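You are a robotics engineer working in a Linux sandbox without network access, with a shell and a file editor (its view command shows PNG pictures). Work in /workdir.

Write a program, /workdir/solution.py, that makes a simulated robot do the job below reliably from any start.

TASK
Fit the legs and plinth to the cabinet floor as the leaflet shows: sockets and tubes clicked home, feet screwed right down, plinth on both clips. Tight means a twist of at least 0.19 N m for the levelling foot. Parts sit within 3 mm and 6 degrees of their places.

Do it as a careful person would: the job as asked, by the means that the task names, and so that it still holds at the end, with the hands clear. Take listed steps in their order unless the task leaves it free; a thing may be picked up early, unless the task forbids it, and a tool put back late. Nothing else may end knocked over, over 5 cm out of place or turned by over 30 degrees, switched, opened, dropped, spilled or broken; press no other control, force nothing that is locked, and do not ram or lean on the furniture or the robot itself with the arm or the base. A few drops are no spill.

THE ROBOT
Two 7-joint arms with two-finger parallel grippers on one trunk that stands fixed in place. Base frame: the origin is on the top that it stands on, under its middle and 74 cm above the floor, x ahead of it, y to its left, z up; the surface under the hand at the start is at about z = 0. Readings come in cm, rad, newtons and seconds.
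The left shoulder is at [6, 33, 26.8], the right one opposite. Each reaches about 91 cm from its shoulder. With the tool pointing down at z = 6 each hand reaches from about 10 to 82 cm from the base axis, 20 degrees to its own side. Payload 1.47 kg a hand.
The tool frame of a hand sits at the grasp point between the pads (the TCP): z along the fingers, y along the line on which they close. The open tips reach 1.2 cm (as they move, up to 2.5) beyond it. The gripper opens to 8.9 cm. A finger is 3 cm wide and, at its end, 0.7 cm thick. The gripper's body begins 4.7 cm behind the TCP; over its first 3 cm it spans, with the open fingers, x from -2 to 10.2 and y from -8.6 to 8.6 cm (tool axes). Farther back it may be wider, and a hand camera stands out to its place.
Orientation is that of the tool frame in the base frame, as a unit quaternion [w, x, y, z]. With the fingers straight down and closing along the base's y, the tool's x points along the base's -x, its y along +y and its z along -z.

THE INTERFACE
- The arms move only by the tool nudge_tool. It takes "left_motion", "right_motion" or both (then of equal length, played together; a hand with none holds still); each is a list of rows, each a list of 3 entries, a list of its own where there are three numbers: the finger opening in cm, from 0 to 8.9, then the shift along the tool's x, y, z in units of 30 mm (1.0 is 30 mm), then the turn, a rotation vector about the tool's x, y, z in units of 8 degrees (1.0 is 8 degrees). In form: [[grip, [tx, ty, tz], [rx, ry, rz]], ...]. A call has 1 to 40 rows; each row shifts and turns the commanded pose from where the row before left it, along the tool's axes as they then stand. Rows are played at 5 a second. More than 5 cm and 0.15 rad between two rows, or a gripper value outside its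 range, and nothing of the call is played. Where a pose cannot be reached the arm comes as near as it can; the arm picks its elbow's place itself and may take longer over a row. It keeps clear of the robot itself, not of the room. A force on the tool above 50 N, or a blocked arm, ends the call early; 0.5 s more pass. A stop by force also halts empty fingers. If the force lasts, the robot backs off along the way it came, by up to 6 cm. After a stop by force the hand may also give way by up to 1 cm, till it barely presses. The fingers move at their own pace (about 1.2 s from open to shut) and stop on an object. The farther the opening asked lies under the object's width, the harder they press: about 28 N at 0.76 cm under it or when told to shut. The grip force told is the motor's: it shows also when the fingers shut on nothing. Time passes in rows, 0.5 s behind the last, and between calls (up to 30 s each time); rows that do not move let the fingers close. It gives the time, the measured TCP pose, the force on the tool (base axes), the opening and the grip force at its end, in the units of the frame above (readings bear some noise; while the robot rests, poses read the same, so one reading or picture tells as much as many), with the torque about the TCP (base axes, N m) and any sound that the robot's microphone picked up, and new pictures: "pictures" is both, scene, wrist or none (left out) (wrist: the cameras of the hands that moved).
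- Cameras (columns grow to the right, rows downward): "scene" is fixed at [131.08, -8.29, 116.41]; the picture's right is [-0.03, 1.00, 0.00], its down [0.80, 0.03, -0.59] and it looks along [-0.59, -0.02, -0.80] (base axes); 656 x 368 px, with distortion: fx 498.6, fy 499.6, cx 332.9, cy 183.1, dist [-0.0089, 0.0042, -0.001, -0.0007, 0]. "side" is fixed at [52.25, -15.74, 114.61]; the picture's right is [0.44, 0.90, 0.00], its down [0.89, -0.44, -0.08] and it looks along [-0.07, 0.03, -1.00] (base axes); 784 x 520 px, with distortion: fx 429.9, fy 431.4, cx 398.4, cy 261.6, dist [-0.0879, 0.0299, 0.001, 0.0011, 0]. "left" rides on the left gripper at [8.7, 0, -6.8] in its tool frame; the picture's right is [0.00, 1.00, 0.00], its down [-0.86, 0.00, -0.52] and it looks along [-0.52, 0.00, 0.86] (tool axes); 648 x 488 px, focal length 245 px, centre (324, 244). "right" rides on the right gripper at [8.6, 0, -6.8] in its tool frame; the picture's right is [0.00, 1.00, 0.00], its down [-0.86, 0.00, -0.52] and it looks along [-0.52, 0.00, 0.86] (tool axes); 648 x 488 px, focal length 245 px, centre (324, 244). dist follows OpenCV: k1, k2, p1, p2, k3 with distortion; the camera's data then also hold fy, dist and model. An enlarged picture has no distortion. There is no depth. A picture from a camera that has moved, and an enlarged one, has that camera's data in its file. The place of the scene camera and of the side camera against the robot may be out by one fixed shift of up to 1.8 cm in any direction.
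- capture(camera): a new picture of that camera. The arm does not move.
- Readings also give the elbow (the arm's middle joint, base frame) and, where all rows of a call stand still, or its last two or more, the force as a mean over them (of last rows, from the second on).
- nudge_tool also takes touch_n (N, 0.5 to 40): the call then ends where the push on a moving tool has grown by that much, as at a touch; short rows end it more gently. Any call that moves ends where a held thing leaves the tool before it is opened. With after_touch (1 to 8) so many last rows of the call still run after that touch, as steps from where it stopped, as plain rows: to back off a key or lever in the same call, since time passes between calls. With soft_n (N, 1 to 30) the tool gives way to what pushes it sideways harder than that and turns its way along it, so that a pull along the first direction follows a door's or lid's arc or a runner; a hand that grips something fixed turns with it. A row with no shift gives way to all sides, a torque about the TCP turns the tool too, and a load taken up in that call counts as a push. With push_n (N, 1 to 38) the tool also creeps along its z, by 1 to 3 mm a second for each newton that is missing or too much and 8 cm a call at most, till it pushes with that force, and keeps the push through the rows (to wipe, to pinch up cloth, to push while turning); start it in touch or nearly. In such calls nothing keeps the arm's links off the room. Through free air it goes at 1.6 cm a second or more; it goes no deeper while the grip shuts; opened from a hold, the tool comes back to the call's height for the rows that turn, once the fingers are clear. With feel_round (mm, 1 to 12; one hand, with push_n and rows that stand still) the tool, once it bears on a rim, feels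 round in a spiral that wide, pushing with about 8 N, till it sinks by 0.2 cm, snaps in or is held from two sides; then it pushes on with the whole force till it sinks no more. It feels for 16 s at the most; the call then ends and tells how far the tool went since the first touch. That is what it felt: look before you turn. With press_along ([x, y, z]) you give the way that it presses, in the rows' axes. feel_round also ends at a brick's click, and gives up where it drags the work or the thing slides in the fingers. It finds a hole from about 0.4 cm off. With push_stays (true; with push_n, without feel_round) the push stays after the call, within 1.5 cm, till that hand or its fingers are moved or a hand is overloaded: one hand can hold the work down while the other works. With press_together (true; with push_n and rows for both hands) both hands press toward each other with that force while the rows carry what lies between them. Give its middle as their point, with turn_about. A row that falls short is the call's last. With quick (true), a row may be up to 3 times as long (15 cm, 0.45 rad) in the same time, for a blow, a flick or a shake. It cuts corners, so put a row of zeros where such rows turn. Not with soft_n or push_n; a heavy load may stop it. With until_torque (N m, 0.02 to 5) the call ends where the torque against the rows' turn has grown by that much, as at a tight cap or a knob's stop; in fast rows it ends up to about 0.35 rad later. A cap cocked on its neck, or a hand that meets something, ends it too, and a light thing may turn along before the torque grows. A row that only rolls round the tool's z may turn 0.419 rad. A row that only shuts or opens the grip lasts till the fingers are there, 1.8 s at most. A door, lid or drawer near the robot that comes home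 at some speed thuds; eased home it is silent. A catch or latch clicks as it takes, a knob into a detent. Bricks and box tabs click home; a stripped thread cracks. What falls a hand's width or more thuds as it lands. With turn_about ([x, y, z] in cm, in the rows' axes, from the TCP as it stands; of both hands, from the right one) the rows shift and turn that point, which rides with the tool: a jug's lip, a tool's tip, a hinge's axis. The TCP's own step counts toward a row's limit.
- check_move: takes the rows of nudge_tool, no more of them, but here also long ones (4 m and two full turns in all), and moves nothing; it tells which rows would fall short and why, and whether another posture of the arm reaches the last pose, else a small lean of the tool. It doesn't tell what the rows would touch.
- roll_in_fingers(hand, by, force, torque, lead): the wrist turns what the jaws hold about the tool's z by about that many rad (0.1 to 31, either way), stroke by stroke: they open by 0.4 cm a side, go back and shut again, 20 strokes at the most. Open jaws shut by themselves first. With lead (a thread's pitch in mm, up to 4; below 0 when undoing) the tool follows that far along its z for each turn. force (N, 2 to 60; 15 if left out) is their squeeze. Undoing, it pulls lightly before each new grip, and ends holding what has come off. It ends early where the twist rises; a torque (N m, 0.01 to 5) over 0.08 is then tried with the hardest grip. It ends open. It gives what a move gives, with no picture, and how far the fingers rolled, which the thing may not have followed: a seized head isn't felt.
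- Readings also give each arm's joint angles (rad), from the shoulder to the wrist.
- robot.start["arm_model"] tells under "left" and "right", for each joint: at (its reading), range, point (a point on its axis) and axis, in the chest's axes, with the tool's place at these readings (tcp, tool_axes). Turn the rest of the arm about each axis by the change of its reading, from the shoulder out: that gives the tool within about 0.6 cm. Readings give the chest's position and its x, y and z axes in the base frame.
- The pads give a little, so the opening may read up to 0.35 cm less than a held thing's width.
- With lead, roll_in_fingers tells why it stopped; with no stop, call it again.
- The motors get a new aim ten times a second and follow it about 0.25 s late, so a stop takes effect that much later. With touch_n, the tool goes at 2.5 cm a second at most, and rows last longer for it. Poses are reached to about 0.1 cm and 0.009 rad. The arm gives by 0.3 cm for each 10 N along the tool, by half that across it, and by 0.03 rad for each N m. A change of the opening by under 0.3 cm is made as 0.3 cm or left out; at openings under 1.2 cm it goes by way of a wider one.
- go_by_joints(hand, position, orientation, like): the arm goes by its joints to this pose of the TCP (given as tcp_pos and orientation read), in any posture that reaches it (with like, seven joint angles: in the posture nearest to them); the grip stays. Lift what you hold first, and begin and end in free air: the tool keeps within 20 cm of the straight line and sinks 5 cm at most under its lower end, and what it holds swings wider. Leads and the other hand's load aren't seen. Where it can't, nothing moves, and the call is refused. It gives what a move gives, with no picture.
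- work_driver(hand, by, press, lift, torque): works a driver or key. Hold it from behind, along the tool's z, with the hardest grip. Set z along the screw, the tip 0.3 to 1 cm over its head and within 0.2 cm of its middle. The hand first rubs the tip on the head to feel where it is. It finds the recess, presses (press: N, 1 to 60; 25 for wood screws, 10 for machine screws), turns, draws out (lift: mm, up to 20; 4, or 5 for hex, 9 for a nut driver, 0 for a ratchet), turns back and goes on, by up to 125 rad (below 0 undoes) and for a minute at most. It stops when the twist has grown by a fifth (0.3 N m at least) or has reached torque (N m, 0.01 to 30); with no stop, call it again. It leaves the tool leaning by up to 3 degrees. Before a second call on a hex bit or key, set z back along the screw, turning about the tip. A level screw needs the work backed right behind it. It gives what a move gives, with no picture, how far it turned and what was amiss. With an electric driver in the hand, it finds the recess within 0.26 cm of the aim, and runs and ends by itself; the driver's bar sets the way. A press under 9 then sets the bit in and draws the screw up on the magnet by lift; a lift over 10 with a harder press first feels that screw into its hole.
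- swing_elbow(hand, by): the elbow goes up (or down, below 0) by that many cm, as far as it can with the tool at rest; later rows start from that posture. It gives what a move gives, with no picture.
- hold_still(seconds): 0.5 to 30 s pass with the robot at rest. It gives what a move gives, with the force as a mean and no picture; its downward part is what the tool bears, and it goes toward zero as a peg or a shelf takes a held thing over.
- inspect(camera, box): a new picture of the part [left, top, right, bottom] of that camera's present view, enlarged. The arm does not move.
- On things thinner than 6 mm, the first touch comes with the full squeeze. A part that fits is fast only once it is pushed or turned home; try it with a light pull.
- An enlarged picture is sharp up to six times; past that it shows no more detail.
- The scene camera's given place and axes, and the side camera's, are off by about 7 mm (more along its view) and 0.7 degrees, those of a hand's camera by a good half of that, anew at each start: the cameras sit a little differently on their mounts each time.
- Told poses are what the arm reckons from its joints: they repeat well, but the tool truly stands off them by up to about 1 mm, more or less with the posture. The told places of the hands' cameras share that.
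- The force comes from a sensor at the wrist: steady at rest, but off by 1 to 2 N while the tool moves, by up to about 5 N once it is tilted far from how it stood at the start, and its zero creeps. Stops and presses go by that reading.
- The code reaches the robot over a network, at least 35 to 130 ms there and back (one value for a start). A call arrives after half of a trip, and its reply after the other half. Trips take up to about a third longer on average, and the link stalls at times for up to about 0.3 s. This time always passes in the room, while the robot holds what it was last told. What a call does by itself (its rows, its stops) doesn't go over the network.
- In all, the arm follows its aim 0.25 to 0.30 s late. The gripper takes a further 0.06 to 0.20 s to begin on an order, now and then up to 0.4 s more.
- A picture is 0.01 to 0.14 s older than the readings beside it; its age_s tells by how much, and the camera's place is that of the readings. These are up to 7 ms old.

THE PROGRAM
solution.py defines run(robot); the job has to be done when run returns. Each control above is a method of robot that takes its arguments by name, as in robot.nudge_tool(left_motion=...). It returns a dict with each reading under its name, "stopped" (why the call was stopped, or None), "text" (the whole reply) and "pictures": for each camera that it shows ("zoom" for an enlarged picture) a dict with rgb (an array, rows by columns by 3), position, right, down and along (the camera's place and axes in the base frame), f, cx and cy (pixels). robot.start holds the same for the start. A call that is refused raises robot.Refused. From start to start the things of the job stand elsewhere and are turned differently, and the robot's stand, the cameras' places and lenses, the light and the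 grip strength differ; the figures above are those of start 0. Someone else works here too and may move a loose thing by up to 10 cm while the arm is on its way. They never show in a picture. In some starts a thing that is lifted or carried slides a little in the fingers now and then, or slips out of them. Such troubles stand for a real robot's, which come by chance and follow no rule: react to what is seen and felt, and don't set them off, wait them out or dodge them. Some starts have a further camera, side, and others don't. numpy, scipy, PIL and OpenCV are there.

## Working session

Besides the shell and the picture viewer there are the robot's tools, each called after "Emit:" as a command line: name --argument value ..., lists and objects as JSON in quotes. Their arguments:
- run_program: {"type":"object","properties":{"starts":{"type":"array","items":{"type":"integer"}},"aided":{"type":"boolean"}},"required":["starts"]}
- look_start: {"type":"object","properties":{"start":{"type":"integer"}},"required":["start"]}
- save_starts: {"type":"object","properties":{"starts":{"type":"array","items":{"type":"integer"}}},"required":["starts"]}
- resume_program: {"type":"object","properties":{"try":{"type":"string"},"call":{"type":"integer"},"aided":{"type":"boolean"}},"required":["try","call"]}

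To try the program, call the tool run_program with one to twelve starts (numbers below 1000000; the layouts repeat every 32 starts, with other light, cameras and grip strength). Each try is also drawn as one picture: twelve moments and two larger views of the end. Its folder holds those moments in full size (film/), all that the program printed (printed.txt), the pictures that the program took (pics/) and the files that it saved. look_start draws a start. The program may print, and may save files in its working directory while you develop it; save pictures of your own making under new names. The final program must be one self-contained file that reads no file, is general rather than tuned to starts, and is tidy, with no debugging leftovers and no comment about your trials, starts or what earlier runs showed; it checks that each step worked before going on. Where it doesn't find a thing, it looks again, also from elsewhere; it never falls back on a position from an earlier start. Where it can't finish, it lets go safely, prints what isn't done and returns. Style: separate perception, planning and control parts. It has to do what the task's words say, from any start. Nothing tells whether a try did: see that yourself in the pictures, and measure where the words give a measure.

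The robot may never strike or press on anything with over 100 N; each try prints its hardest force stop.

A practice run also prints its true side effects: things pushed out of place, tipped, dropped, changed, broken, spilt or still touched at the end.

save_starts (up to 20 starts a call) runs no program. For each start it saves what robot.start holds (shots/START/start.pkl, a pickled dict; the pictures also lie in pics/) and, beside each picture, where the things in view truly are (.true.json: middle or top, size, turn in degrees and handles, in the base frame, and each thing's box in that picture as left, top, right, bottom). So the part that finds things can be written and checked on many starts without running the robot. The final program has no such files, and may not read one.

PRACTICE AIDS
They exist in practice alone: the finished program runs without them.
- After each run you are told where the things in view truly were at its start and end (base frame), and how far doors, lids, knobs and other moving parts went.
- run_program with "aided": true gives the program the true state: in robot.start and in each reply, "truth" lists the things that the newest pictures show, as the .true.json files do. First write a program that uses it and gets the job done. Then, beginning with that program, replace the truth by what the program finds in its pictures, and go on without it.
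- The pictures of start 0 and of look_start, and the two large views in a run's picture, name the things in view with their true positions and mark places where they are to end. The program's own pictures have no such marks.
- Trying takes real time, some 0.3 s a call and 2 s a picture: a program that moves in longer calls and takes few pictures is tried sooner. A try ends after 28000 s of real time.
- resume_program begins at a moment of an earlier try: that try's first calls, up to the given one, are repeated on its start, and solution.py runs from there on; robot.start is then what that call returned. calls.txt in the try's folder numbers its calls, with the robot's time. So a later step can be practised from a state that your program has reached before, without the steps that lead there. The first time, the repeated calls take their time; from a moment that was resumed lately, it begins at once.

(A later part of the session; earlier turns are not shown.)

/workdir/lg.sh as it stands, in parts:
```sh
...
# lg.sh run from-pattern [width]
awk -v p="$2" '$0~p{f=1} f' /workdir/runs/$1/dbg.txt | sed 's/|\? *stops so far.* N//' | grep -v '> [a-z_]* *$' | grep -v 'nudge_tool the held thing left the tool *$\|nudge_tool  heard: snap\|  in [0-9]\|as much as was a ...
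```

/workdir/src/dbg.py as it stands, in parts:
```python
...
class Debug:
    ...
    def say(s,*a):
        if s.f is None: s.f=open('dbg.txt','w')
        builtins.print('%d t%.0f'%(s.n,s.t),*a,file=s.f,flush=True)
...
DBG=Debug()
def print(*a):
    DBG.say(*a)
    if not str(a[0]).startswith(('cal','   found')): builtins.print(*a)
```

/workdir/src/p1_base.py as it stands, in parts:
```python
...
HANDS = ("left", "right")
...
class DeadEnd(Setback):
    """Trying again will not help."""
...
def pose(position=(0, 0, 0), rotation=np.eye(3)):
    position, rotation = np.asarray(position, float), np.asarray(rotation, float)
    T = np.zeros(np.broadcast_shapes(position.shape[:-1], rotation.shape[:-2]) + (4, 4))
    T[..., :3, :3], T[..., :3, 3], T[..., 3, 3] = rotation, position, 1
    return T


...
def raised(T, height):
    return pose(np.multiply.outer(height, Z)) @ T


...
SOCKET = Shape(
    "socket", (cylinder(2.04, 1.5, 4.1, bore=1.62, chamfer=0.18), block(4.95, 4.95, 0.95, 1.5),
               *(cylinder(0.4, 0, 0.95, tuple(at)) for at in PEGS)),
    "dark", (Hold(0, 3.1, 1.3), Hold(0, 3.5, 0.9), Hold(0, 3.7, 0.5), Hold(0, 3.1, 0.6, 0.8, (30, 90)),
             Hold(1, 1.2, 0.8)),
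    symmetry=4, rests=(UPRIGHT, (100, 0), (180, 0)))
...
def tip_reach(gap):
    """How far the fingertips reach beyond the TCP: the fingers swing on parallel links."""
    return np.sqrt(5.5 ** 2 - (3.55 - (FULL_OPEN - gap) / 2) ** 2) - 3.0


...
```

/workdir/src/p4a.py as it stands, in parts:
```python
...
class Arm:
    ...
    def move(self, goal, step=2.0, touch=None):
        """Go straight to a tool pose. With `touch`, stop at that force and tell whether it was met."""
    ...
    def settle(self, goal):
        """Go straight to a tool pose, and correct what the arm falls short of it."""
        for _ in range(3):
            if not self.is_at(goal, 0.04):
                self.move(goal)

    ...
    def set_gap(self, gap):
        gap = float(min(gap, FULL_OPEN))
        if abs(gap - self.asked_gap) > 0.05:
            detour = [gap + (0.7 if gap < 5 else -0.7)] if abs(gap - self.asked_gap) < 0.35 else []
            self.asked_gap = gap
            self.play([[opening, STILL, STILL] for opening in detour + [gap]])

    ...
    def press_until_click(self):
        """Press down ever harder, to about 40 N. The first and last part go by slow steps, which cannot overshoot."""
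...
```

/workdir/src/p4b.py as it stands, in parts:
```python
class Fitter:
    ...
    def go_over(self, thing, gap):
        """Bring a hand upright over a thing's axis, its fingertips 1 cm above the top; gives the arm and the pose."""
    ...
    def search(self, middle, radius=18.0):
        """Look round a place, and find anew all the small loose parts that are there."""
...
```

Emit:
run_program --starts '[320,321,324,325,326,328,329,336,341,346]'

```text
start 320: the program ran to its end; ended at 1239 s after 689 calls; force stops 0; side effects: none; picture: runs/050_start320/film.png
truly, at the start (base frame, cm): plinth clip middle [31.6, 12.2, 1.9], turned 56.0 degrees; plinth clip middle [6.9, 20.8, 1.9], turned 22.0 degrees; plinth board middle [69.3, -40.3, 7.5], turned 45.0 degrees; leg socket middle [25.5, 8.0, 2.1], turned 120.0 degrees; leg tube middle [62.4, -15.9, 1.5], turned -58.0 degrees; levelling foot middle [55.1, -37.9, 2.5], turned -31.0 degrees; leg socket middle [22.2, 16.4, 2.1], turned 148.0 degrees; leg tube middle [78.2, -23.3, 1.5], turned 26.0 degrees; levelling foot middle [43.2, -41.1, 2.5], turned -39.0 degrees; leg socket middle [15.4, -4.1, 2.1], turned -165.0 degrees; leg tube middle [60.2, -22.5, 1.5], turned -3.0 degrees; levelling foot middle [33.4, -39.0, 2.5], turned -162.0 degrees; leg socket middle [10.0, 8.7, 2.1], turned -42.0 degrees; leg tube middle [67.9, -29.9, 1.5], turned 29.0 degrees; levelling foot middle [80.7, -41.4, 2.5], turned -132.0 degrees; cabinet floor panel middle [40.4, -11.2, 0.9], turned 135.0 degrees
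truly, at the end (base frame, cm): plinth clip middle [42.2, -23.5, 6.9], turned 136.0 degrees; plinth clip middle [28.2, -9.3, 6.9], turned 136.0 degrees; plinth board middle [32.5, -19.1, 8.9], turned 135.0 degrees; leg socket middle [39.8, 2.3, 3.0], turned 134.0 degrees; leg tube middle [53.9, -12.0, 7.6], turned 61.0 degrees; levelling foot middle [39.8, 2.3, 13.9], turned -18.0 degrees; leg socket middle [53.9, -12.0, 3.0], turned 135.0 degrees; leg tube middle [29.2, -8.3, 7.6], turned -50.0 degrees; levelling foot middle [43.2, -22.5, 13.9], turned 159.0 degrees; leg socket middle [43.2, -22.5, 3.0], turned 135.0 degrees; leg tube middle [43.2, -22.5, 7.6], turned 36.0 degrees; levelling foot middle [29.2, -8.3, 13.9], turned -156.0 degrees; leg socket middle [29.2, -8.3, 3.0], turned -45.0 degrees; leg tube middle [39.8, 2.3, 7.6], turned 104.0 degrees; levelling foot middle [53.9, -12.0, 13.9], turned -65.0 degrees; cabinet leaflet middle [26.1, -53.7, 13.3], turned 135.0 degrees
Trying again: a tube is not where it was.
Trying again: the foot has left the fingers.

start 321: the program ran to its end; ended at 1124 s after 619 calls; force stops 0; side effects: none; picture: runs/050_start321/film.png
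truly, at the start (base frame, cm): plinth clip middle [33.0, 15.0, 1.9], turned 40.0 degrees; plinth clip middle [22.2, 31.1, 1.9], turned -130.0 degrees; plinth board middle [72.8, -36.7, 7.5], turned 45.0 degrees; leg socket middle [26.6, 7.9, 2.1], turned -121.0 degrees; leg tube middle [71.2, -16.6, 5.2], turned 112.0 degrees; levelling foot middle [64.0, -33.1, 2.5], turned -17.0 degrees; leg socket middle [25.7, 22.0, 2.1], turned 78.0 degrees; leg tube middle [79.1, -20.7, 1.5], turned 60.0 degrees; levelling foot middle [40.7, -32.9, 2.5], turned -19.0 degrees; leg socket middle [22.2, 0.2, 2.1], turned -97.0 degrees; leg tube middle [60.7, -19.7, 1.5], turned 21.0 degrees; levelling foot middle [51.9, -27.7, 2.5], turned -60.0 degrees; leg socket middle [15.4, 8.8, 2.1], turned 72.0 degrees; leg tube middle [69.1, -23.4, 5.2], turned 144.0 degrees; levelling foot middle [54.9, -40.9, 2.5], turned 118.0 degrees; cabinet floor panel middle [44.0, -7.6, 0.9], turned 135.0 degrees
truly, at the end (base frame, cm): plinth clip middle [45.7, -20.0, 6.9], turned 134.0 degrees; plinth clip middle [31.6, -5.8, 6.9], turned 133.0 degrees; plinth board middle [35.9, -15.5, 8.9], turned 135.0 degrees; leg socket middle [46.7, -19.0, 3.0], turned -136.0 degrees; leg tube middle [43.4, 5.8, 7.6], turned 119.0 degrees; levelling foot middle [43.4, 5.8, 13.9], turned -12.0 degrees; leg socket middle [57.4, -8.4, 3.0], turned 45.0 degrees; leg tube middle [57.4, -8.4, 7.6], turned 99.0 degrees; levelling foot middle [32.7, -4.7, 13.9], turned -7.0 degrees; leg socket middle [43.4, 5.8, 3.0], turned -135.0 degrees; leg tube middle [46.7, -19.0, 7.6], turned -129.0 degrees; levelling foot middle [57.4, -8.4, 13.9], turned -48.0 degrees; leg socket middle [32.7, -4.7, 3.0], turned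 44.0 degrees; leg tube middle [32.7, -4.7, 7.6], turned 168.0 degrees; levelling foot middle [46.7, -19.0, 13.9], turned 125.0 degrees; cabinet leaflet middle [33.0, -54.9, 13.3], turned 145.0 degrees

start 324: the program ran to its end; ended at 1586 s after 829 calls; force stops 0; side effects: none; picture: runs/050_start324/film.png
truly, at the start (base frame, cm): plinth clip middle [36.5, 17.9, 1.9], turned 53.0 degrees; plinth clip middle [26.4, 24.2, 1.9], turned 19.0 degrees; plinth board middle [76.3, -33.2, 7.5], turned 45.0 degrees; leg socket middle [30.3, 10.9, 2.1], turned 37.0 degrees; leg tube middle [72.1, -6.2, 1.5], turned 50.0 degrees; levelling foot middle [63.1, -23.2, 2.5], turned 145.0 degrees; leg socket middle [10.2, 14.1, 2.1], turned -124.0 degrees; leg tube middle [84.1, -18.3, 1.5], turned 48.0 degrees; levelling foot middle [55.0, -41.1, 2.5], turned 44.0 degrees; leg socket middle [25.2, 5.8, 2.1], turned -145.0 degrees; leg tube middle [66.4, -16.3, 1.5], turned -92.0 degrees; levelling foot middle [51.6, -31.8, 2.5], turned 158.0 degrees; leg socket middle [15.9, -8.4, 2.1], turned -132.0 degrees; leg tube middle [72.3, -23.5, 1.5], turned -136.0 degrees; levelling foot middle [65.7, -34.2, 2.5], turned 113.0 degrees; cabinet leaflet middle [34.8, -45.6, 13.3], turned 133.0 degrees
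truly, at the end (base frame, cm): plinth clip middle [49.3, -16.4, 6.9], turned 136.0 degrees; plinth clip middle [35.3, -2.2, 6.9], turned 135.0 degrees; plinth board middle [39.6, -12.0, 8.9], turned 134.0 degrees; leg socket middle [61.0, -4.9, 3.0], turned 45.0 degrees; leg tube middle [46.9, 9.3, 7.6], turned -78.0 degrees; levelling foot middle [46.9, 9.3, 13.9], turned 166.0 degrees; leg socket middle [36.2, -1.2, 3.0], turned -135.0 degrees; leg tube middle [50.3, -15.4, 7.6], turned -133.0 degrees; levelling foot middle [61.0, -4.9, 13.9], turned 51.0 degrees; leg socket middle [50.3, -15.4, 3.0], turned 135.0 degrees; leg tube middle [36.2, -1.2, 7.6], turned 36.0 degrees; levelling foot middle [36.2, -1.2, 13.9], turned -175.0 degrees; leg socket middle [46.9, 9.3, 3.0], turned -135.0 degrees; leg tube middle [61.0, -4.9, 7.6], turned -124.0 degrees; levelling foot middle [50.3, -15.4, 13.9], turned 140.0 degrees; cabinet leaflet middle [34.8, -45.6, 13.3], turned 133.0 degrees
Trying again: the tube has left the fingers.
Trying again: a tube is not where it was.
Trying again: the tube has left the fingers.
Trying again: the plinth has left the fingers.

start 325: the program ran to its end; ended at 1057 s after 567 calls; force stops 0; side effects: none; picture: runs/050_start325/film.png
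truly, at the start (base frame, cm): plinth clip middle [36.0, 16.1, 1.9], turned 54.0 degrees; plinth clip middle [13.7, 22.8, 1.9], turned 8.0 degrees; plinth board middle [69.3, -40.3, 7.5], turned 45.0 degrees; leg socket middle [25.7, 5.7, 2.1], turned 33.0 degrees; leg tube middle [69.6, -18.5, 5.2], turned 127.0 degrees; levelling foot middle [34.2, -32.5, 2.5], turned -72.0 degrees; leg socket middle [22.0, 12.9, 2.1], turned 120.0 degrees; leg tube middle [76.2, -24.9, 1.5], turned 57.0 degrees; levelling foot middle [50.0, -36.1, 2.5], turned -15.0 degrees; leg socket middle [12.9, -4.2, 2.1], turned -47.0 degrees; leg tube middle [59.9, -22.7, 1.5], turned 57.0 degrees; levelling foot middle [75.0, -44.1, 2.5], turned 112.0 degrees; leg socket middle [12.3, 6.9, 2.1], turned 149.0 degrees; leg tube middle [69.2, -29.3, 1.5], turned -106.0 degrees; levelling foot middle [51.0, -48.2, 2.5], turned 18.0 degrees; cabinet leaflet middle [38.4, -59.7, 13.3], turned 132.0 degrees
truly, at the end (base frame, cm): plinth clip middle [42.2, -23.6, 6.9], turned 135.0 degrees; plinth clip middle [28.1, -9.3, 6.9], turned 135.0 degrees; plinth board middle [32.4, -19.2, 8.9], turned 135.0 degrees; leg socket middle [43.2, -22.5, 3.0], turned -45.0 degrees; leg tube middle [29.2, -8.3, 7.6], turned 140.0 degrees; levelling foot middle [29.2, -8.3, 13.9], turned -65.0 degrees; leg socket middle [53.9, -12.0, 3.0], turned 45.0 degrees; leg tube middle [53.9, -12.0, 7.6], turned -38.0 degrees; levelling foot middle [39.8, 2.3, 13.9], turned -4.0 degrees; leg socket middle [39.8, 2.3, 3.0], turned -45.0 degrees; leg tube middle [39.8, 2.3, 7.6], turned 100.0 degrees; levelling foot middle [43.2, -22.5, 13.9], turned 119.0 degrees; leg socket middle [29.2, -8.3, 3.0], turned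 135.0 degrees; leg tube middle [43.2, -22.5, 7.6], turned -42.0 degrees; levelling foot middle [53.9, -12.0, 13.9], turned 32.0 degrees; cabinet leaflet middle [38.4, -59.7, 13.3], turned 132.0 degrees

start 326: the program ran to its end; ended at 1213 s after 637 calls; force stops 0; side effects: none; picture: runs/050_start326/film.png
truly, at the start (base frame, cm): plinth clip middle [37.4, 18.1, 1.9], turned 37.0 degrees; plinth clip middle [23.5, 25.3, 1.9], turned 58.0 degrees; plinth board middle [72.8, -36.7, 7.5], turned 45.0 degrees; leg socket middle [26.5, 15.2, 2.1], turned 137.0 degrees; leg tube middle [67.4, -11.3, 1.5], turned 58.0 degrees; levelling foot middle [42.9, -32.9, 2.5], turned -66.0 degrees; leg socket middle [7.4, 17.6, 2.1], turned 176.0 degrees; leg tube middle [78.0, -20.9, 1.5], turned -77.0 degrees; levelling foot middle [54.5, -30.1, 2.5], turned -115.0 degrees; leg socket middle [21.6, 6.0, 2.1], turned 106.0 degrees; leg tube middle [60.5, -22.3, 1.5], turned 171.0 degrees; levelling foot middle [51.8, -42.0, 2.5], turned 98.0 degrees; leg socket middle [18.7, 18.3, 2.1], turned -108.0 degrees; leg tube middle [73.0, -28.4, 1.5], turned -119.0 degrees; levelling foot middle [63.4, -34.9, 2.5], turned 123.0 degrees; cabinet floor panel middle [44.0, -7.6, 0.9], turned 135.0 degrees
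truly, at the end (base frame, cm): plinth clip middle [45.7, -20.0, 6.9], turned 135.0 degrees; plinth clip middle [31.7, -5.7, 6.9], turned 134.0 degrees; plinth board middle [35.9, -15.5, 8.9], turned 134.0 degrees; leg socket middle [57.4, -8.4, 3.0], turned 135.0 degrees; leg tube middle [46.7, -19.0, 7.6], turned -161.0 degrees; levelling foot middle [32.7, -4.7, 13.9], turned -54.0 degrees; leg socket middle [32.7, -4.7, 3.0], turned -135.0 degrees; leg tube middle [43.4, 5.8, 7.6], turned -5.0 degrees; levelling foot middle [43.4, 5.8, 13.9], turned -103.0 degrees; leg socket middle [46.7, -19.0, 3.0], turned 45.0 degrees; leg tube middle [32.7, -4.7, 7.6], turned 148.0 degrees; levelling foot middle [57.4, -8.4, 13.9], turned 115.0 degrees; leg socket middle [43.4, 5.8, 3.0], turned -136.0 degrees; leg tube middle [57.4, -8.4, 7.6], turned -28.0 degrees; levelling foot middle [46.7, -19.0, 13.9], turned 126.0 degrees; cabinet leaflet middle [32.1, -50.7, 13.3], turned 128.0 degrees
Trying again: the tube has left the fingers.

start 328: the program ran to its end; ended at 1120 s after 616 calls; force stops 0; side effects: none; picture: runs/050_start328/film.png
truly, at the start (base frame, cm): plinth clip middle [41.8, 21.3, 1.9], turned 48.0 degrees; plinth clip middle [19.8, 25.2, 1.9], turned 100.0 degrees; plinth board middle [76.3, -33.2, 7.5], turned 45.0 degrees; leg socket middle [32.4, 14.4, 2.1], turned 157.0 degrees; leg tube middle [69.8, -8.4, 1.5], turned 54.0 degrees; levelling foot middle [63.8, -22.1, 2.5], turned 113.0 degrees; leg socket middle [27.6, 20.4, 2.1], turned 132.0 degrees; leg tube middle [85.5, -17.5, 1.5], turned 134.0 degrees; levelling foot middle [65.0, -33.5, 2.5], turned -153.0 degrees; leg socket middle [24.1, 5.3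, 2.1], turned 27.0 degrees; leg tube middle [69.7, -14.0, 5.2], turned 139.0 degrees; levelling foot middle [78.3, -14.9, 2.5], turned 45.0 degrees; leg socket middle [18.4, 13.2, 2.1], turned -169.0 degrees; leg tube middle [71.7, -19.9, 5.2], turned 144.0 degrees; levelling foot middle [52.6, -30.9, 2.5], turned -131.0 degrees; cabinet floor panel middle [47.5, -4.1, 0.9], turned 135.0 degrees
truly, at the end (base frame, cm): plinth clip middle [49.3, -16.4, 6.9], turned 136.0 degrees; plinth clip middle [35.3, -2.2, 6.9], turned 135.0 degrees; plinth board middle [39.6, -12.0, 8.9], turned 135.0 degrees; leg socket middle [61.0, -4.9, 3.0], turned 134.0 degrees; leg tube middle [50.3, -15.4, 7.6], turned 82.0 degrees; levelling foot middle [61.0, -4.9, 13.9], turned 120.0 degrees; leg socket middle [46.9, 9.3, 3.0], turned 135.0 degrees; leg tube middle [61.0, -4.9, 7.6], turned 173.0 degrees; levelling foot middle [50.3, -15.4, 13.9], turned -145.0 degrees; leg socket middle [36.2, -1.2, 3.0], turned 44.0 degrees; leg tube middle [36.2, -1.2, 7.6], turned 149.0 degrees; levelling foot middle [46.9, 9.3, 13.9], turned 62.0 degrees; leg socket middle [50.3, -15.4, 3.0], turned 135.0 degrees; leg tube middle [46.9, 9.3, 7.6], turned 159.0 degrees; levelling foot middle [36.2, -1.2, 13.9], turned -118.0 degrees; cabinet leaflet middle [36.9, -40.9, 13.3], turned 140.0 degrees

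start 329: the program ran to its end; ended at 1247 s after 655 calls; force stops 0; side effects: none; picture: runs/050_start329/film.png
truly, at the start (base frame, cm): plinth clip middle [39.4, 21.0, 1.9], turned -166.0 degrees; plinth clip middle [36.3, 33.6, 1.9], turned -172.0 degrees; plinth board middle [76.3, -33.2, 7.5], turned 45.0 degrees; leg socket middle [28.8, 16.3, 2.1], turned -76.0 degrees; leg tube middle [75.8, -9.5, 1.5], turned 43.0 degrees; levelling foot middle [61.3, -20.7, 2.5], turned -173.0 degrees; leg socket middle [26.0, 27.5, 2.1], turned 113.0 degrees; leg tube middle [83.0, -15.8, 1.5], turned 45.0 degrees; levelling foot middle [57.0, -40.8, 2.5], turned -100.0 degrees; leg socket middle [21.6, -8.3, 2.1], turned -78.0 degrees; leg tube middle [69.5, -13.8, 1.5], turned -31.0 degrees; levelling foot middle [42.8, -32.0, 2.5], turned 147.0 degrees; leg socket middle [16.6, 21.7, 2.1], turned -64.0 degrees; leg tube middle [75.2, -21.7, 5.2], turned 151.0 degrees; levelling foot middle [69.4, -26.7, 2.5], turned 172.0 degrees; cabinet floor panel middle [47.5, -4.1, 0.9], turned 135.0 degrees
truly, at the end (base frame, cm): plinth clip middle [49.3, -16.4, 6.9], turned 136.0 degrees; plinth clip middle [35.3, -2.2, 6.9], turned 136.0 degrees; plinth board middle [39.6, -12.0, 8.9], turned 135.0 degrees; leg socket middle [61.0, -4.9, 3.0], turned -135.0 degrees; leg tube middle [50.3, -15.4, 7.6], turned -95.0 degrees; levelling foot middle [46.9, 9.3, 13.9], turned -147.0 degrees; leg socket middle [36.2, -1.2, 3.0], turned 45.0 degrees; leg tube middle [61.0, -4.9, 7.6], turned -140.0 degrees; levelling foot middle [50.3, -15.4, 13.9], turned -95.0 degrees; leg socket middle [50.3, -15.4, 3.0], turned -135.0 degrees; leg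 tube middle [46.9, 9.3, 7.6], turned -27.0 degrees; levelling foot middle [36.2, -1.2, 13.9], turned 174.0 degrees; leg socket middle [46.9, 9.3, 3.0], turned -45.0 degrees; leg tube middle [36.2, -1.2, 7.6], turned 162.0 degrees; levelling foot middle [61.0, -4.9, 13.9], turned 178.0 degrees; cabinet leaflet middle [38.2, -51.8, 13.3], turned 135.0 degrees
Trying again: the clip has left the fingers.

start 336: the program ran to its end; ended at 1163 s after 606 calls; force stops 0; side effects: none; picture: runs/050_start336/film.png
truly, at the start (base frame, cm): plinth clip middle [33.0, 28.3, 1.9], turned 7.0 degrees; plinth clip middle [21.5, 33.0, 1.9], turned -69.0 degrees; plinth board middle [69.3, -33.2, 7.5], turned 45.0 degrees; leg socket middle [24.4, 18.9, 2.1], turned -125.0 degrees; leg tube middle [68.2, -9.5, 1.5], turned 146.0 degrees; levelling foot middle [53.3, -22.1, 2.5], turned 133.0 degrees; leg socket middle [8.4, 21.2, 2.1], turned -76.0 degrees; leg tube middle [75.5, -19.0, 1.5], turned 169.0 degrees; levelling foot middle [58.9, -28.5, 2.5], turned -133.0 degrees; leg socket middle [19.6, 9.1, 2.1], turned 73.0 degrees; leg tube middle [58.0, -14.4, 1.5], turned 31.0 degrees; levelling foot middle [39.7, -30.8, 2.5], turned -56.0 degrees; leg socket middle [8.9, 8.3, 2.1], turned -29.0 degrees; leg tube middle [69.4, -23.5, 1.5], turned 9.0 degrees; levelling foot middle [46.0, -36.3, 2.5], turned 45.0 degrees; cabinet floor panel middle [40.4, -4.1, 0.9], turned 135.0 degrees
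truly, at the end (base frame, cm): plinth clip middle [42.2, -16.4, 6.9], turned 136.0 degrees; plinth clip middle [28.1, -2.2, 6.9], turned 136.0 degrees; plinth board middle [32.5, -12.0, 8.9], turned 135.0 degrees; leg socket middle [53.9, -4.9, 3.0], turned -135.0 degrees; leg tube middle [43.2, -15.4, 7.6], turned -21.0 degrees; levelling foot middle [29.1, -1.2, 13.9], turned 146.0 degrees; leg socket middle [29.1, -1.2, 3.0], turned -135.0 degrees; leg tube middle [53.9, -4.9, 7.6], turned 106.0 degrees; levelling foot middle [39.8, 9.3, 13.9], turned -123.0 degrees; leg socket middle [43.2, -15.4, 3.0], turned 45.0 degrees; leg tube middle [39.8, 9.3, 7.6], turned -163.0 degrees; levelling foot middle [43.2, -15.4, 13.9], turned -49.0 degrees; leg socket middle [39.8, 9.3, 3.0], turned 45.0 degrees; leg tube middle [29.1, -1.2, 7.6], turned -6.0 degrees; levelling foot middle [53.9, -4.9, 13.9], turned 50.0 degrees; cabinet leaflet middle [32.5, -51.8, 13.3], turned 128.0 degrees
Trying again: a socket is not where it was.

start 341: the program ran to its end; ended at 1211 s after 653 calls; force stops 0; side effects: none; picture: runs/050_start341/film.png
truly, at the start (base frame, cm): plinth clip middle [37.5, 22.2, 1.9], turned -61.0 degrees; plinth clip middle [29.9, 34.0, 1.9], turned 99.0 degrees; plinth board middle [76.3, -33.2, 7.5], turned 45.0 degrees; leg socket middle [32.7, 12.2, 2.1], turned 122.0 degrees; leg tube middle [73.2, -8.5, 1.5], turned 115.0 degrees; levelling foot middle [59.7, -20.9, 2.5], turned 162.0 degrees; leg socket middle [26.2, 22.8, 2.1], turned 167.0 degrees; leg tube middle [79.4, -17.1, 1.5], turned 118.0 degrees; levelling foot middle [63.4, -32.9, 2.5], turned -69.0 degrees; leg socket middle [20.7, -5.0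, 2.1], turned 24.0 degrees; leg tube middle [66.8, -14.6, 1.5], turned -125.0 degrees; levelling foot middle [49.0, -34.9, 2.5], turned -151.0 degrees; leg socket middle [9.4, 10.0, 2.1], turned 82.0 degrees; leg tube middle [70.4, -22.0, 1.5], turned -139.0 degrees; levelling foot middle [77.0, -47.1, 2.5], turned 69.0 degrees; cabinet leaflet middle [35.1, -46.8, 13.3], turned 141.0 degrees
truly, at the end (base frame, cm): plinth clip middle [49.3, -16.4, 6.9], turned 135.0 degrees; plinth clip middle [35.2, -2.2, 6.9], turned 135.0 degrees; plinth board middle [39.5, -12.0, 8.9], turned 135.0 degrees; leg socket middle [50.3, -15.4, 3.0], turned 45.0 degrees; leg tube middle [36.2, -1.2, 7.6], turned 75.0 degrees; levelling foot middle [46.9, 9.3, 13.9], turned -171.0 degrees; leg socket middle [61.0, -4.9, 3.0], turned 134.0 degrees; leg tube middle [61.0, -4.9, 7.6], turned 152.0 degrees; levelling foot middle [61.0, -4.9, 13.9], turned -64.0 degrees; leg socket middle [46.9, 9.3, 3.0], turned -45.0 degrees; leg tube middle [46.9, 9.3, 7.6], turned -30.0 degrees; levelling foot middle [36.2, -1.2, 13.9], turned -138.0 degrees; leg socket middle [36.2, -1.2, 3.0], turned 135.0 degrees; leg tube middle [50.3, -15.4, 7.6], turned -126.0 degrees; levelling foot middle [50.3, -15.4, 13.9], turned 151.0 degrees; cabinet leaflet middle [35.1, -46.8, 13.3], turned 141.0 degrees
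Trying again: a tube is not where it was.

start 346: the program ran to its end; ended at 1153 s after 643 calls; force stops 0; side effects: none; picture: runs/050_start346/film.png
truly, at the start (base frame, cm): plinth clip middle [40.1, 22.8, 1.9], turned 41.0 degrees; plinth clip middle [18.9, 36.3, 1.9], turned 32.0 degrees; plinth board middle [76.3, -33.2, 7.5], turned 45.0 degrees; leg socket middle [29.4, 18.9, 2.1], turned -148.0 degrees; leg tube middle [73.1, -12.4, 1.5], turned -156.0 degrees; levelling foot middle [81.5, -18.3, 2.5], turned 127.0 degrees; leg socket middle [23.9, 24.8, 2.1], turned 151.0 degrees; leg tube middle [77.0, -23.4, 5.2], turned 148.0 degrees; levelling foot middle [55.9, -40.3, 2.5], turned -145.0 degrees; leg socket middle [23.1, 3.5, 2.1], turned 130.0 degrees; leg tube middle [62.7, -17.6, 1.5], turned 110.0 degrees; levelling foot middle [65.8, -28.6, 2.5], turned -164.0 degrees; leg socket middle [13.8, 7.1, 2.1], turned 38.0 degrees; leg tube middle [73.2, -19.4, 5.2], turned 137.0 degrees; levelling foot middle [48.4, -33.2, 2.5], turned -32.0 degrees; cabinet floor panel middle [47.5, -4.1, 0.9], turned 135.0 degrees
truly, at the end (base frame, cm): plinth clip middle [49.3, -16.5, 6.9], turned 135.0 degrees; plinth clip middle [35.2, -2.2, 6.9], turned 136.0 degrees; plinth board middle [39.5, -12.1, 8.9], turned 135.0 degrees; leg socket middle [60.9, -4.9, 3.0], turned 135.0 degrees; leg tube middle [50.3, -15.4, 7.6], turned -165.0 degrees; levelling foot middle [50.3, -15.4, 13.9], turned 133.0 degrees; leg socket middle [36.2, -1.2, 3.0], turned 135.0 degrees; leg tube middle [46.9, 9.3, 7.6], turned -151.0 degrees; levelling foot middle [60.9, -4.9, 13.9], turned -139.0 degrees; leg socket middle [50.3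, -15.4, 3.0], turned 44.0 degrees; leg tube middle [60.9, -4.9, 7.6], turned -130.0 degrees; levelling foot middle [46.9, 9.3, 13.9], turned -158.0 degrees; leg socket middle [46.9, 9.3, 3.0], turned 45.0 degrees; leg tube middle [36.2, -1.2, 7.6], turned 146.0 degrees; levelling foot middle [36.2, -1.2, 13.9], turned -14.0 degrees; cabinet leaflet middle [37.0, -49.7, 13.3], turned 146.0 degrees
```

```bash
cd /workdir; python3 - <<'E'
import glob,re,collections,numpy as np
C=collections.Counter(); D=collections.defaultdict(list)
for f in sorted(glob.glob('runs/050*/dbg.txt')):
    for l in open(f):
        if 'CHECKPOINT' in l: kind=l.split()[-1]
        m=re.search(r' press (\d+) (\d) (\[.*?\]) (\[.*?\]) ([\d.]+)',l)
        if m:
            C[kind,m.group(1),m.group(2)]+=1; F=eval(m.group(3)); D[kind,m.group(1)].append((np.hypot(*F[:2]),F[2],float(m.group(5))))
            if m.group(1)=='40': print(f,kind,l.strip())
print(sorted(C.items()))
for k,v in sorted(D.items()): print(k,np.percentile(v,[0,50,100],axis=0).T.round(1).tolist())
E
grep -B1 MORE runs/050*/dbg.txt | cut -c1-220; grep -h " roll " runs/050*/dbg.txt | sed 's/.*\] //' | cut -c1-110 | sort | uniq -c | sort -rn | head -5
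```

```text
[(('socket', '0', '0'), 29), (('socket', '0', '1'), 11), (('socket', '25', '0'), 6), (('socket', '25', '1'), 23), (('socket', '31', '1'), 6), (('tube', '0', '0'), 40), (('tube', '25', '0'), 10), (('tube', '25', '1'), 30), (('tube', '31', '1'), 10)]
('socket', '0') [[1.5, 5.1, 8.1], [11.0, 14.5, 18.8], [2.5, 3.0, 4.0]]
('socket', '25') [[0.1, 1.2, 4.4], [0.4, 25.2, 28.8], [2.2, 2.7, 3.6]]
('socket', '31') [[0.4, 0.9, 1.7], [30.7, 31.4, 31.9], [2.6, 2.7, 2.7]]
('tube', '0') [[1.1, 2.7, 3.9], [10.8, 14.0, 17.7], [1.9, 2.0, 2.1]]
('tube', '25') [[0.2, 1.4, 5.3], [21.6, 24.8, 27.7], [1.6, 2.0, 2.3]]
('tube', '31') [[0.7, 2.0, 3.5], [28.5, 31.2, 34.1], [1.2, 1.7, 2.0]]
runs/050_start328/dbg.txt-165 t253  ends [70. -8.  2.] [[0.8, 0.9], [0.93, 0.87], [0.76, 0.85]]
runs/050_start328/dbg.txt:173 t263  MORE [[0.8, 0.9], [0.93, 0.87], [0.76, 0.85], [0.67, 0.85], [0.61, 0.82], [0.91, 0.89], [0.74, 0.83]]
--
runs/050_start328/dbg.txt-173 t263  ends [ 85. -18.   2.] [[0.76, 0.93], [0.56, 0.56], [0.98, 0.98]]
runs/050_start328/dbg.txt:181 t273  MORE [[0.76, 0.93], [0.56, 0.56], [0.98, 0.98], [0.76, 0.91], [0.87, 0.97], [0.97, 0.93], [0.93, 0.99]]
--
runs/050_start329/dbg.txt-172 t274  ends [ 76. -10.   2.] [[0.93, 0.81], [0.77, 0.83], [0.99, 0.88]]
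runs/050_start329/dbg.txt:180 t286  MORE [[0.93, 0.81], [0.77, 0.83], [0.99, 0.88], [0.94, 0.8], [0.92, 0.77], [0.88, 0.65], [0.88, 0.77]]
--
runs/050_start341/dbg.txt-202 t312  ends [73. -9.  2.] [[0.87, 0.82], [0.88, 0.85], [0.94, 0.85]]
runs/050_start341/dbg.txt:210 t324  MORE [[0.87, 0.82], [0.88, 0.85], [0.94, 0.85], [0.96, 0.7], [0.83, 0.59], [0.93, 0.79], [0.85, 0.76]]
     40 the twist at the wrist rose to the torque asked for ist at the wrist rose to the torque asked for
```

```bash
cd /workdir && for f in runs/050*/dbg.txt; do echo $f; awk '/CHECKPOINT/{k=$NF} k=="socket" && (/ press / || />/)' $f | grep -v -E "sank|went since|go_by" | cut -c1-150 | sed 's/^[0-9]* t[0-9]* *//' | tr '\n' ';' | sed 's/> nudge_tool//g; s/the held thing left the tool/LEFT/g; s/heard: //g; s/  */ /g' | cut -c1-900; echo; done
```

```text
runs/050_start320/dbg.txt
press 0 0 [-3.9, -1.0, 13.8] [ 53.95 -11.64 7.49] 3.3;press 25 0 [-1.4, -0.6, 24.7] [ 53.95 -11.69 7.57] 2.6; snap;press 31 1 [-1.7, -0.3, 31.5] [ 53.91 -11.65 7.48] 2.7; LEFT ;press 0 0 [-4.1, -2.4, 16.7] [ 43.45 -22.46 7.59] 2.8;press 25 0 [-0.7, -0.3, 24.7] [ 43.39 -22.49 7.59] 2.6; snap;press 31 1 [-0.4, -1.7, 31.9] [ 43.35 -22.48 7.49] 2.6; LEFT ;press 0 0 [-4.9, -5.0, 15.8] [39.77 2.32 7.58] 3.0; snap;press 25 1 [-4.1, -1.7, 28.8] [39.68 2.38 7.46] 2.7; snap;press 0 1 [-1.6, 1.8, 12.6] [29.2 -8.47 7.29] 3.8; LEFT ;

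runs/050_start321/dbg.txt
press 0 0 [-6.2, -1.9, 15.5] [57.49 -8.23 7.64] 3.0; snap;press 25 1 [-2.1, 0.5, 25.3] [57.5 -8.18 7.54] 2.5; LEFT ; snap;press 0 1 [-6.9, -1.2, 15.8] [ 46.83 -18.91 7.53] 3.0;press 0 0 [-2.3, -1.2, 13.5] [43.42 6.01 7.59] 3.2; snap;press 25 1 [-1.3, -0.7, 24.7] [43.43 6.02 7.54] 2.7; LEFT ;press 0 0 [-4.8, 4.6, 16.7] [32.72 -5.04 7.6 ] 3.0; snap;press 25 1 [-0.9, 0.8, 24.8] [32.7 -4.99 7.45] 3.0; LEFT ;

runs/050_start324/dbg.txt
press 0 0 [-5.1, -3.2, 14.5] [60.95 -4.79 7.59] 3.0; snap;press 25 1 [-0.2, -0.5, 25.1] [60.88 -4.8 7.49] 2.6; LEFT ;press 0 0 [-5.6, -3.4, 17.8] [ 50.41 -15.41 7.57] 3.0;press 25 0 [-0.3, -1.0, 25.1] [ 50.56 -15.41 7.57] 2.6; snap;press 31 1 [0.2, 0.4, 30.7] [ 50.57 -15.43 7.48] 2.7; LEFT ;press 0 0 [-3.0, -3.8, 14.1] [46.8 9.37 7.57] 3.0; snap;press 25 1 [-2.2, -1.8, 26.8] [46.84 9.41 7.42] 2.8; LEFT ; snap;press 0 1 [-1.8, -1.1, 12.1] [36.25 -1.16 7.42] 2.9;

runs/050_start325/dbg.txt
press 0 0 [-5.6, -2.3, 16.4] [ 53.92 -11.86 7.57] 3.0; snap;press 25 1 [0.3, 0.6, 24.0] [ 53.89 -11.79 7.47] 2.7; LEFT ; snap;press 0 1 [-5.4, -1.3, 16.1] [ 43.37 -22.49 7.41] 3.2; snap;press 0 1 [-1.4, -1.5, 11.7] [39.8 2.4 7.51] 2.5;press 0 0 [-2.9, 4.3, 15.9] [29.22 -8.64 7.56] 3.1; snap;press 25 1 [-2.0, 3.9, 28.1] [29.19 -8.63 7.55] 2.2; LEFT ;

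runs/050_start326/dbg.txt
 snap;press 0 1 [-4.4, -1.1, 12.0] [57.56 -8.26 7.49] 3.0; LEFT ; snap;press 0 1 [-4.6, -0.8, 14.4] [ 46.88 -18.84 7.46] 3.1;press 0 0 [-3.0, -4.1, 15.5] [43.31 5.91 7.62] 3.0; snap;press 25 1 [0.3, 0.4, 24.0] [43.4 5.93 7.47] 2.8; LEFT ; snap;press 0 1 [-2.0, 1.3, 11.0] [32.71 -4.92 7.22] 4.0; LEFT ;

runs/050_start328/dbg.txt
press 0 0 [-4.7, -3.4, 13.1] [60.97 -4.86 7.57] 3.0; snap;press 25 1 [-1.0, -0.9, 26.2] [60.98 -4.84 7.21] 3.6; LEFT ;press 0 0 [-4.6, -1.0, 14.5] [ 50.48 -15.32 7.55] 3.0;press 25 0 [-0.1, 0.3, 25.5] [ 50.46 -15.35 7.58] 2.6; snap;press 31 1 [-0.8, 0.5, 31.6] [ 50.42 -15.35 7.47] 2.6; LEFT ;press 0 0 [-4.1, -5.8, 14.8] [46.75 9.29 7.56] 3.0; snap;press 25 1 [-0.8, -1.9, 26.7] [46.81 9.21 7.45] 2.6; LEFT ; snap;press 0 1 [0.4, -1.7, 11.1] [36.41 -1.21 7.43] 2.7;

runs/050_start329/dbg.txt
press 0 0 [-4.4, -1.6, 13.5] [60.93 -4.73 7.56] 2.9; snap;press 25 1 [-0.7, 0.6, 23.8] [60.91 -4.66 7.43] 2.8; LEFT ;press 0 0 [-5.7, -1.7, 17.0] [ 50.38 -15.35 7.55] 3.0; snap;press 25 1 [0.9, 0.3, 23.6] [ 50.34 -15.29 7.45] 2.7; LEFT ; snap;press 0 1 [-0.4, 1.4, 11.6] [36.3 -1.35 7.56] 2.6;press 0 0 [-5.9, 3.6, 18.2] [46.92 9.34 7.62] 3.0; snap;press 25 1 [-1.4, 0.9, 26.2] [46.89 9.34 7.52] 2.7; LEFT ;

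runs/050_start336/dbg.txt
press 0 0 [-3.4, -2.3, 13.2] [54.04 -4.72 7.57] 3.0; snap;press 25 1 [-0.8, -0.8, 25.7] [54.01 -4.74 7.44] 2.9; LEFT ; snap;press 0 1 [-2.7, -1.0, 11.3] [ 43.37 -15.31 7.25] 4.0; LEFT ;press 0 0 [-4.9, 2.8, 16.8] [39.94 9.26 7.55] 3.0; snap;press 25 1 [-1.1, 1.0, 25.9] [39.91 9.28 7.47] 2.6; LEFT ;press 0 0 [-1.2, -1.9, 14.5] [29.33 -1.1 7.4 ] 3.8; LEFT snap;press 25 1 [1.1, -0.2, 1.7] [29.44 -1.16 7.5 ] 2.9;

runs/050_start341/dbg.txt
press 0 0 [-5.0, -2.2, 13.7] [61.07 -4.77 7.62] 3.0;press 25 0 [-1.8, -0.4, 25.2] [61.09 -4.74 7.57] 2.9; snap;press 31 1 [-0.5, 0.5, 31.3] [61.05 -4.74 7.5 ] 2.6; LEFT ;press 0 0 [-5.8, -2.1, 17.1] [ 50.53 -15.41 7.59] 3.0; snap;press 25 1 [-0.2, -1.2, 25.3] [ 50.5 -15.35 7.44] 3.1; LEFT ;press 0 0 [-5.5, -4.5, 15.2] [46.91 9.36 7.62] 3.0;press 25 0 [-1.2, -0.9, 25.2] [46.95 9.36 7.61] 2.6; snap;press 31 1 [-0.4, -0.7, 30.8] [46.93 9.37 7.52] 2.7; LEFT ;press 0 0 [-0.9, 3.0, 15.5] [36.47 -1.34 7.6 ] 2.7; snap;press 25 1 [-0.4, 1.1, 26.4] [36.55 -1.35 7.46] 2.8; LEFT ;

runs/050_start346/dbg.txt
press 0 0 [-4.7, -1.9, 13.7] [61.01 -4.74 7.58] 3.0; snap;press 25 1 [-3.0, -0.6, 26.7] [60.99 -4.68 7.43] 3.0; LEFT ;press 0 0 [-6.6, -1.3, 17.6] [ 50.42 -15.37 7.55] 3.0; snap;press 25 1 [-2.3, 0.7, 25.5] [ 50.38 -15.27 7.51] 2.2; LEFT ;press 0 0 [-1.6, 2.1, 14.2] [47.1 9.13 7.43] 3.6; LEFT snap;press 25 1 [0.1, 0.0, 0.4] [47.29 9.12 7.49] 2.8;press 0 0 [-4.4, 6.8, 18.8] [36.24 -1.35 7.56] 3.0; snap;press 25 1 [-1.0, 0.2, 22.8] [36.17 -1.3 7.48] 2.6; LEFT ;
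```

```bash
cd /workdir && n=$(grep -m1 "CHECKPOINT tube" runs/050_start326/dbg.txt | cut -d' ' -f1); echo $n; grep -n "Trying" runs/050_start326/dbg.txt; echo "050_start326 $n" > tmp/resume.txt; cat > tmp/hook.py <<'E'
rng=np.random.default_rng(1); DBG.late=1
for i in range(16):
    off=np.r_[rng.uniform(-.22,.22,2),0]; sock=F.placed[SOCKET,(i//2)%4]
    if i%2==0:
        F.active=F.arms[HANDS[i//8]]
        arm,tool0=F.go_over(sock,2.9)
    for gap in (2.9,2.3,1.9):
        tool=pose(off+(tip_reach(gap)-tip_reach(2.9))*Z)@tool0; arm.set_gap(gap); arm.settle(tool); arm.clicks=0
        arm.move(raised(tool,-1.6),step=.3,touch=4); DBG.say('EXP',gap,off[:2].round(2),arm.hand,arm.tool[2,3].round(2))
        arm.press_until_click(); arm.move(raised(tool,1.0))
raise DeadEnd('experiment over')
E
```

```text
150
97:226 t386 Trying again: the tube has left the fingers.
```

Emit:
resume_program --try "050_start326" --call 150

```text
start 326: the program ran to its end; ended at 1184 s after 487 calls; force stops 0; side effects: none; picture: runs/051_start326/film.png
truly, at the start (base frame, cm): plinth clip middle [37.4, 18.1, 1.9], turned 37.0 degrees; plinth clip middle [23.5, 25.3, 1.9], turned 58.0 degrees; plinth board middle [72.8, -36.7, 7.5], turned 45.0 degrees; leg socket middle [26.5, 15.2, 2.1], turned 137.0 degrees; leg tube middle [67.4, -11.3, 1.5], turned 58.0 degrees; levelling foot middle [42.9, -32.9, 2.5], turned -66.0 degrees; leg socket middle [7.4, 17.6, 2.1], turned 176.0 degrees; leg tube middle [78.0, -20.9, 1.5], turned -77.0 degrees; levelling foot middle [54.5, -30.1, 2.5], turned -115.0 degrees; leg socket middle [21.6, 6.0, 2.1], turned 106.0 degrees; leg tube middle [60.5, -22.3, 1.5], turned 171.0 degrees; levelling foot middle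 [51.8, -42.0, 2.5], turned 98.0 degrees; leg socket middle [18.7, 18.3, 2.1], turned -108.0 degrees; leg tube middle [73.0, -28.4, 1.5], turned -119.0 degrees; levelling foot middle [63.4, -34.9, 2.5], turned 123.0 degrees; cabinet floor panel middle [44.0, -7.6, 0.9], turned 135.0 degrees
truly, at the end (base frame, cm): plinth clip middle [37.4, 18.1, 1.9], turned 37.0 degrees; plinth clip middle [23.5, 25.3, 1.9], turned 58.0 degrees; plinth board middle [72.8, -36.7, 7.5], turned 45.0 degrees; leg socket middle [57.5, -6.8, 4.2], turned 138.0 degrees; leg tube middle [67.4, -11.3, 1.5], turned 58.0 degrees; levelling foot middle [42.9, -32.9, 2.5], turned -66.0 degrees; leg socket middle [32.5, -4.6, 4.2], turned -132.0 degrees; leg tube middle [78.0, -20.9, 1.5], turned -77.0 degrees; levelling foot middle [54.5, -30.1, 2.5], turned -115.0 degrees; leg socket middle [47.4, -18.0, 3.5], turned 48.0 degrees; leg tube middle [60.5, -22.3, 1.5], turned 171.0 degrees; levelling foot middle [51.8, -42.0, 2.5], turned 98.0 degrees; leg socket middle [42.6, 6.5, 4.9], turned -132.0 degrees; leg tube middle [73.0, -28.4, 1.5], turned -119.0 degrees; levelling foot middle [63.4, -34.9, 2.5], turned 123.0 degrees; cabinet leaflet middle [32.1, -50.7, 13.3], turned 128.0 degrees
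Giving up: experiment over.
Not done: tube 1, tube 2, tube 3, tube 4, clip 1, clip 2, foot 1, foot 2, foot 3, foot 4, plinth 1
```

```bash
cd /workdir && mv tmp/hook.py tmp/hook_gap.py; python3 - <<'E'
import re,collections
D=collections.defaultdict(list)
for l in open('runs/051_start326/dbg.txt'):
    m=re.search(r'EXP ([\d.]+) (\[.*\]) (\w+) ([\d.]+)',l)
    if m: cur=[m.group(2),m.group(3)[0],m.group(4)]; D[m.group(1)].append(cur); z=float(m.group(4))
    m=re.search(r' press (\d+) (\d) (\[.*?\]) \[(.*?)\] ([\d.]+)',l)
    if m: cur.append('| %2.0fN %+.2f g%s'%(eval(m.group(3))[2],float(m.group(4).split()[2])-z,m.group(5)))
    if 'limit' in l or 'blocked' in l: cur.append(l[20:90])
for g,v in D.items():
    print(g)
    for c in v: print(' ',' '.join(c))
E
```

```text
2.9
  [0.01 0.2 ] l 7.51 | 19N -0.08 g2.6 | 25N -0.10 g2.7 | 30N -0.11 g2.7 |  4N +0.00 g2.5
  [-0.16  0.2 ] l 7.51 | 18N -0.05 g3.0 | 27N -0.08 g2.7 | 32N -0.09 g2.8 |  2N -0.10 g3.9
  [-0.08 -0.03] l 7.49 | 10N -0.06 g2.9 | 25N -0.04 g2.6 | 31N -0.06 g2.7 |  3N +0.03 g2.5
  [ 0.14 -0.04] l 7.5 | 13N -0.02 g3.0 | 26N -0.03 g2.6 | 30N -0.04 g2.7 |  3N +0.01 g2.5
  [ 0.02 -0.21] l 7.49 | 17N -0.05 g3.0 | 25N -0.04 g2.7 | 31N -0.05 g2.8 |  3N +0.01 g2.6
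  [0.11 0.02] l 7.5 | 15N -0.08 g3.0 | 25N -0.06 g2.6 | 31N -0.07 g2.7 |  3N -0.01 g2.5
  [-0.07  0.13] l 7.51 | 11N -0.02 g3.1 | 25N -0.03 g2.7 | 32N -0.04 g2.8 |  3N +0.00 g2.6
  [-0.09 -0.02] l 7.5 | 11N +0.01 g2.5 | 24N -0.02 g2.7 | 31N -0.04 g2.7 |  2N +0.00 g2.6
  [-0.16 -0.04] r 7.55 | 21N -0.02 g2.6 | 22N -0.10 g2.8 | 32N -0.13 g2.9 |  1N +0.00 g2.9
  [-0.13 -0.1 ] r 7.53 | 23N -0.04 g3.0 | 24N -0.02 g2.7 | 31N -0.03 g2.8 |  4N +0.00 g2.6
  [ 0.11 -0.1 ] r 7.52 | 13N -0.29 g4.1 |  0N +0.00 g2.9 | 32N -0.09 g2.7 |  2N -0.09 g3.8
  [-0.01  0.21] r 7.54 | 21N -0.03 g3.0 | -0N +0.01 g2.9 | 33N -0.08 g2.6 |  4N -0.03 g2.5
  [0.2 0.1] r 7.53 | 18N -0.01 g2.9 | 24N -0.03 g3.0 | 30N -0.02 g2.8 |  3N +0.00 g2.6
  [ 0.02 -0.1 ] r 7.53 | 17N -0.04 g2.9 | 26N -0.03 g3.0 | 30N +0.00 g2.7 |  3N +0.00 g2.5
  [-0.15  0.21] r 8.71 | 13N -0.26 g3.4 | 25N -0.67 g3.5 | 30N -0.69 g3.4 |  8N -0.41 g2.6
  [ 0.01 -0.17] r 8.7 | 16N -0.07 g3.0 | 24N -0.59 g3.2 | 27N -2.58 g3.4 |  5N -2.42 g3.2
2.3
  [0.01 0.2 ] l 7.53 | 16N -0.06 g2.2 | 26N -0.04 g1.9 | 31N -0.05 g2.0 |  3N +0.01 g1.9
  [-0.16  0.2 ] l 7.5 | 18N -0.03 g2.4 | 24N -0.04 g2.4 | 31N -0.02 g2.1 |  3N +0.01 g2.0
  [-0.08 -0.03] l 7.54 | 13N -0.02 g2.4 | 26N -0.03 g2.0 | 31N -0.03 g2.0 |  2N +0.00 g1.9
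  [ 0.14 -0.04] l 7.53 | 13N -0.02 g2.4 | 25N -0.04 g2.0 | 31N -0.09 g2.0 |  2N +0.01 g2.0
  [ 0.02 -0.21] l 7.52 | 18N -0.04 g2.4 | 26N -0.03 g2.1 | 32N -0.04 g2.1 |  2N +0.01 g2.0
  [0.11 0.02] l 7.53 | 15N -0.05 g2.2 | 25N -0.07 g2.3 | 31N -0.07 g2.1 |  2N +0.01 g2.0
  [-0.07  0.13] l 7.54 | 13N -0.05 g2.4 | 24N -0.08 g2.0 | 31N -0.10 g2.0 |  3N -0.05 g1.9
  [-0.09 -0.02] l 7.52 | 14N -0.03 g2.3 | 25N -0.04 g2.3 | 30N -0.05 g2.4 |  2N -0.01 g1.9
  [-0.16 -0.04] r 7.56 | 21N -0.03 g2.3 | 25N -0.04 g2.4 | 31N -0.03 g2.0 |  3N +0.00 g1.9
  [-0.13 -0.1 ] r 7.57 | 22N -0.04 g2.4 | 26N -0.10 g2.1 | 32N -0.14 g2.0 |  4N -0.02 g1.9
  [ 0.11 -0.1 ] r 7.56 | 20N -0.03 g2.3 | 26N -0.04 g2.4 | 31N -0.03 g2.1 |  4N -0.03 g1.9
  [-0.01  0.21] r 7.56 | 20N -0.03 g2.3 | 25N -0.04 g2.4 | 31N -0.06 g2.1 |  3N -0.02 g2.0
  [0.2 0.1] r 7.55 | 17N -0.03 g2.3 | 26N -0.05 g2.4 | 30N -0.05 g2.2 |  2N +0.00 g2.0
  [ 0.02 -0.1 ] r 7.57 | 17N -0.03 g2.3 | 26N -0.04 g2.4 | 33N -0.11 g2.1 |  4N -0.03 g1.9
  [-0.15  0.21] r 8.73 | 13N -0.11 g2.4 | 24N -0.12 g2.1 | 30N -0.14 g2.1 |  4N +0.03 g2.0
  [ 0.01 -0.17] r 8.7 | 14N -0.18 g2.4 | 27N -0.16 g2.2 | 32N -0.17 g2.2 |  7N -0.29 g2.2
1.9
  [0.01 0.2 ] l 7.52 | 19N -0.03 g1.9 | 24N -0.04 g1.9 | 32N -0.05 g2.0 |  6N -0.02 g1.6
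  [-0.16  0.2 ] l 7.53 | 19N -0.06 g2.0 | 25N -0.07 g1.9 | 31N -0.08 g2.0 |  3N +0.00 g1.8
  [-0.08 -0.03] l 7.55 | 14N -0.03 g2.0 | 25N -0.04 g2.0 | 24N -0.47 g1.8 |  1N -0.60 g1.6
  [ 0.14 -0.04] l 7.54 | 13N -0.03 g1.9 | 25N -0.05 g1.9 | 31N -0.07 g1.9 |  2N +0.00 g1.8
  [ 0.02 -0.21] l 7.53 | 19N -0.05 g2.0 | 25N -0.06 g2.0 | 32N -0.09 g1.6 |  2N -0.03 g1.5
  [0.11 0.02] l 7.52 | 16N -0.05 g2.0 | 25N -0.08 g2.0 | 31N -0.12 g1.6 |  3N +0.00 g1.5
  [-0.07  0.13] l 7.53 | 13N -0.02 g2.0 | 25N -0.04 g2.0 | 14N -1.58 g2.3 | 21N -1.85 g2.4
  [-0.09 -0.02] l 7.52 | 12N +0.00 g1.6 | 25N -0.05 g1.7 | 32N -0.09 g1.8 |  2N -0.02 g1.6
  [-0.16 -0.04] r 7.53 | 22N -0.03 g2.0 | 24N -0.03 g2.0 | 29N -0.04 g1.7 |  3N +0.01 g1.6
  [-0.13 -0.1 ] r 7.56 | 22N -0.03 g1.9 | 23N -0.03 g1.9 | 30N -0.05 g2.0 |  5N -0.04 g1.5
  [ 0.11 -0.1 ] r 7.57 | 20N -0.03 g2.0 | 24N -0.09 g1.6 | 31N -0.11 g1.7 |  4N -0.03 g1.6
  [-0.01  0.21] r 7.55 | 20N -0.04 g2.0 | 25N -0.06 g2.0 | 21N -0.48 g2.2 |  2N -1.00 g1.9
  [0.2 0.1] r 7.54 | 17N -0.03 g1.9 | 25N -0.03 g1.9 | 30N -0.04 g2.0 |  3N +0.02 g1.8
  [ 0.02 -0.1 ] r 7.56 | 18N -0.03 g2.0 | 23N -0.22 g0.9 | 29N -1.86 g2.2 |  1N -1.88 g2.3
  [-0.15  0.21] r 8.74 | 16N -0.06 g1.9 | 26N -0.09 g2.0 | 34N -0.09 g1.8 |  3N +0.00 g1.6
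  [ 0.01 -0.17] r 8.72 | 13N -0.13 g1.9 | 26N -0.09 g1.6 | 31N -0.10 g1.6 |  3N -0.05 g1.5
```

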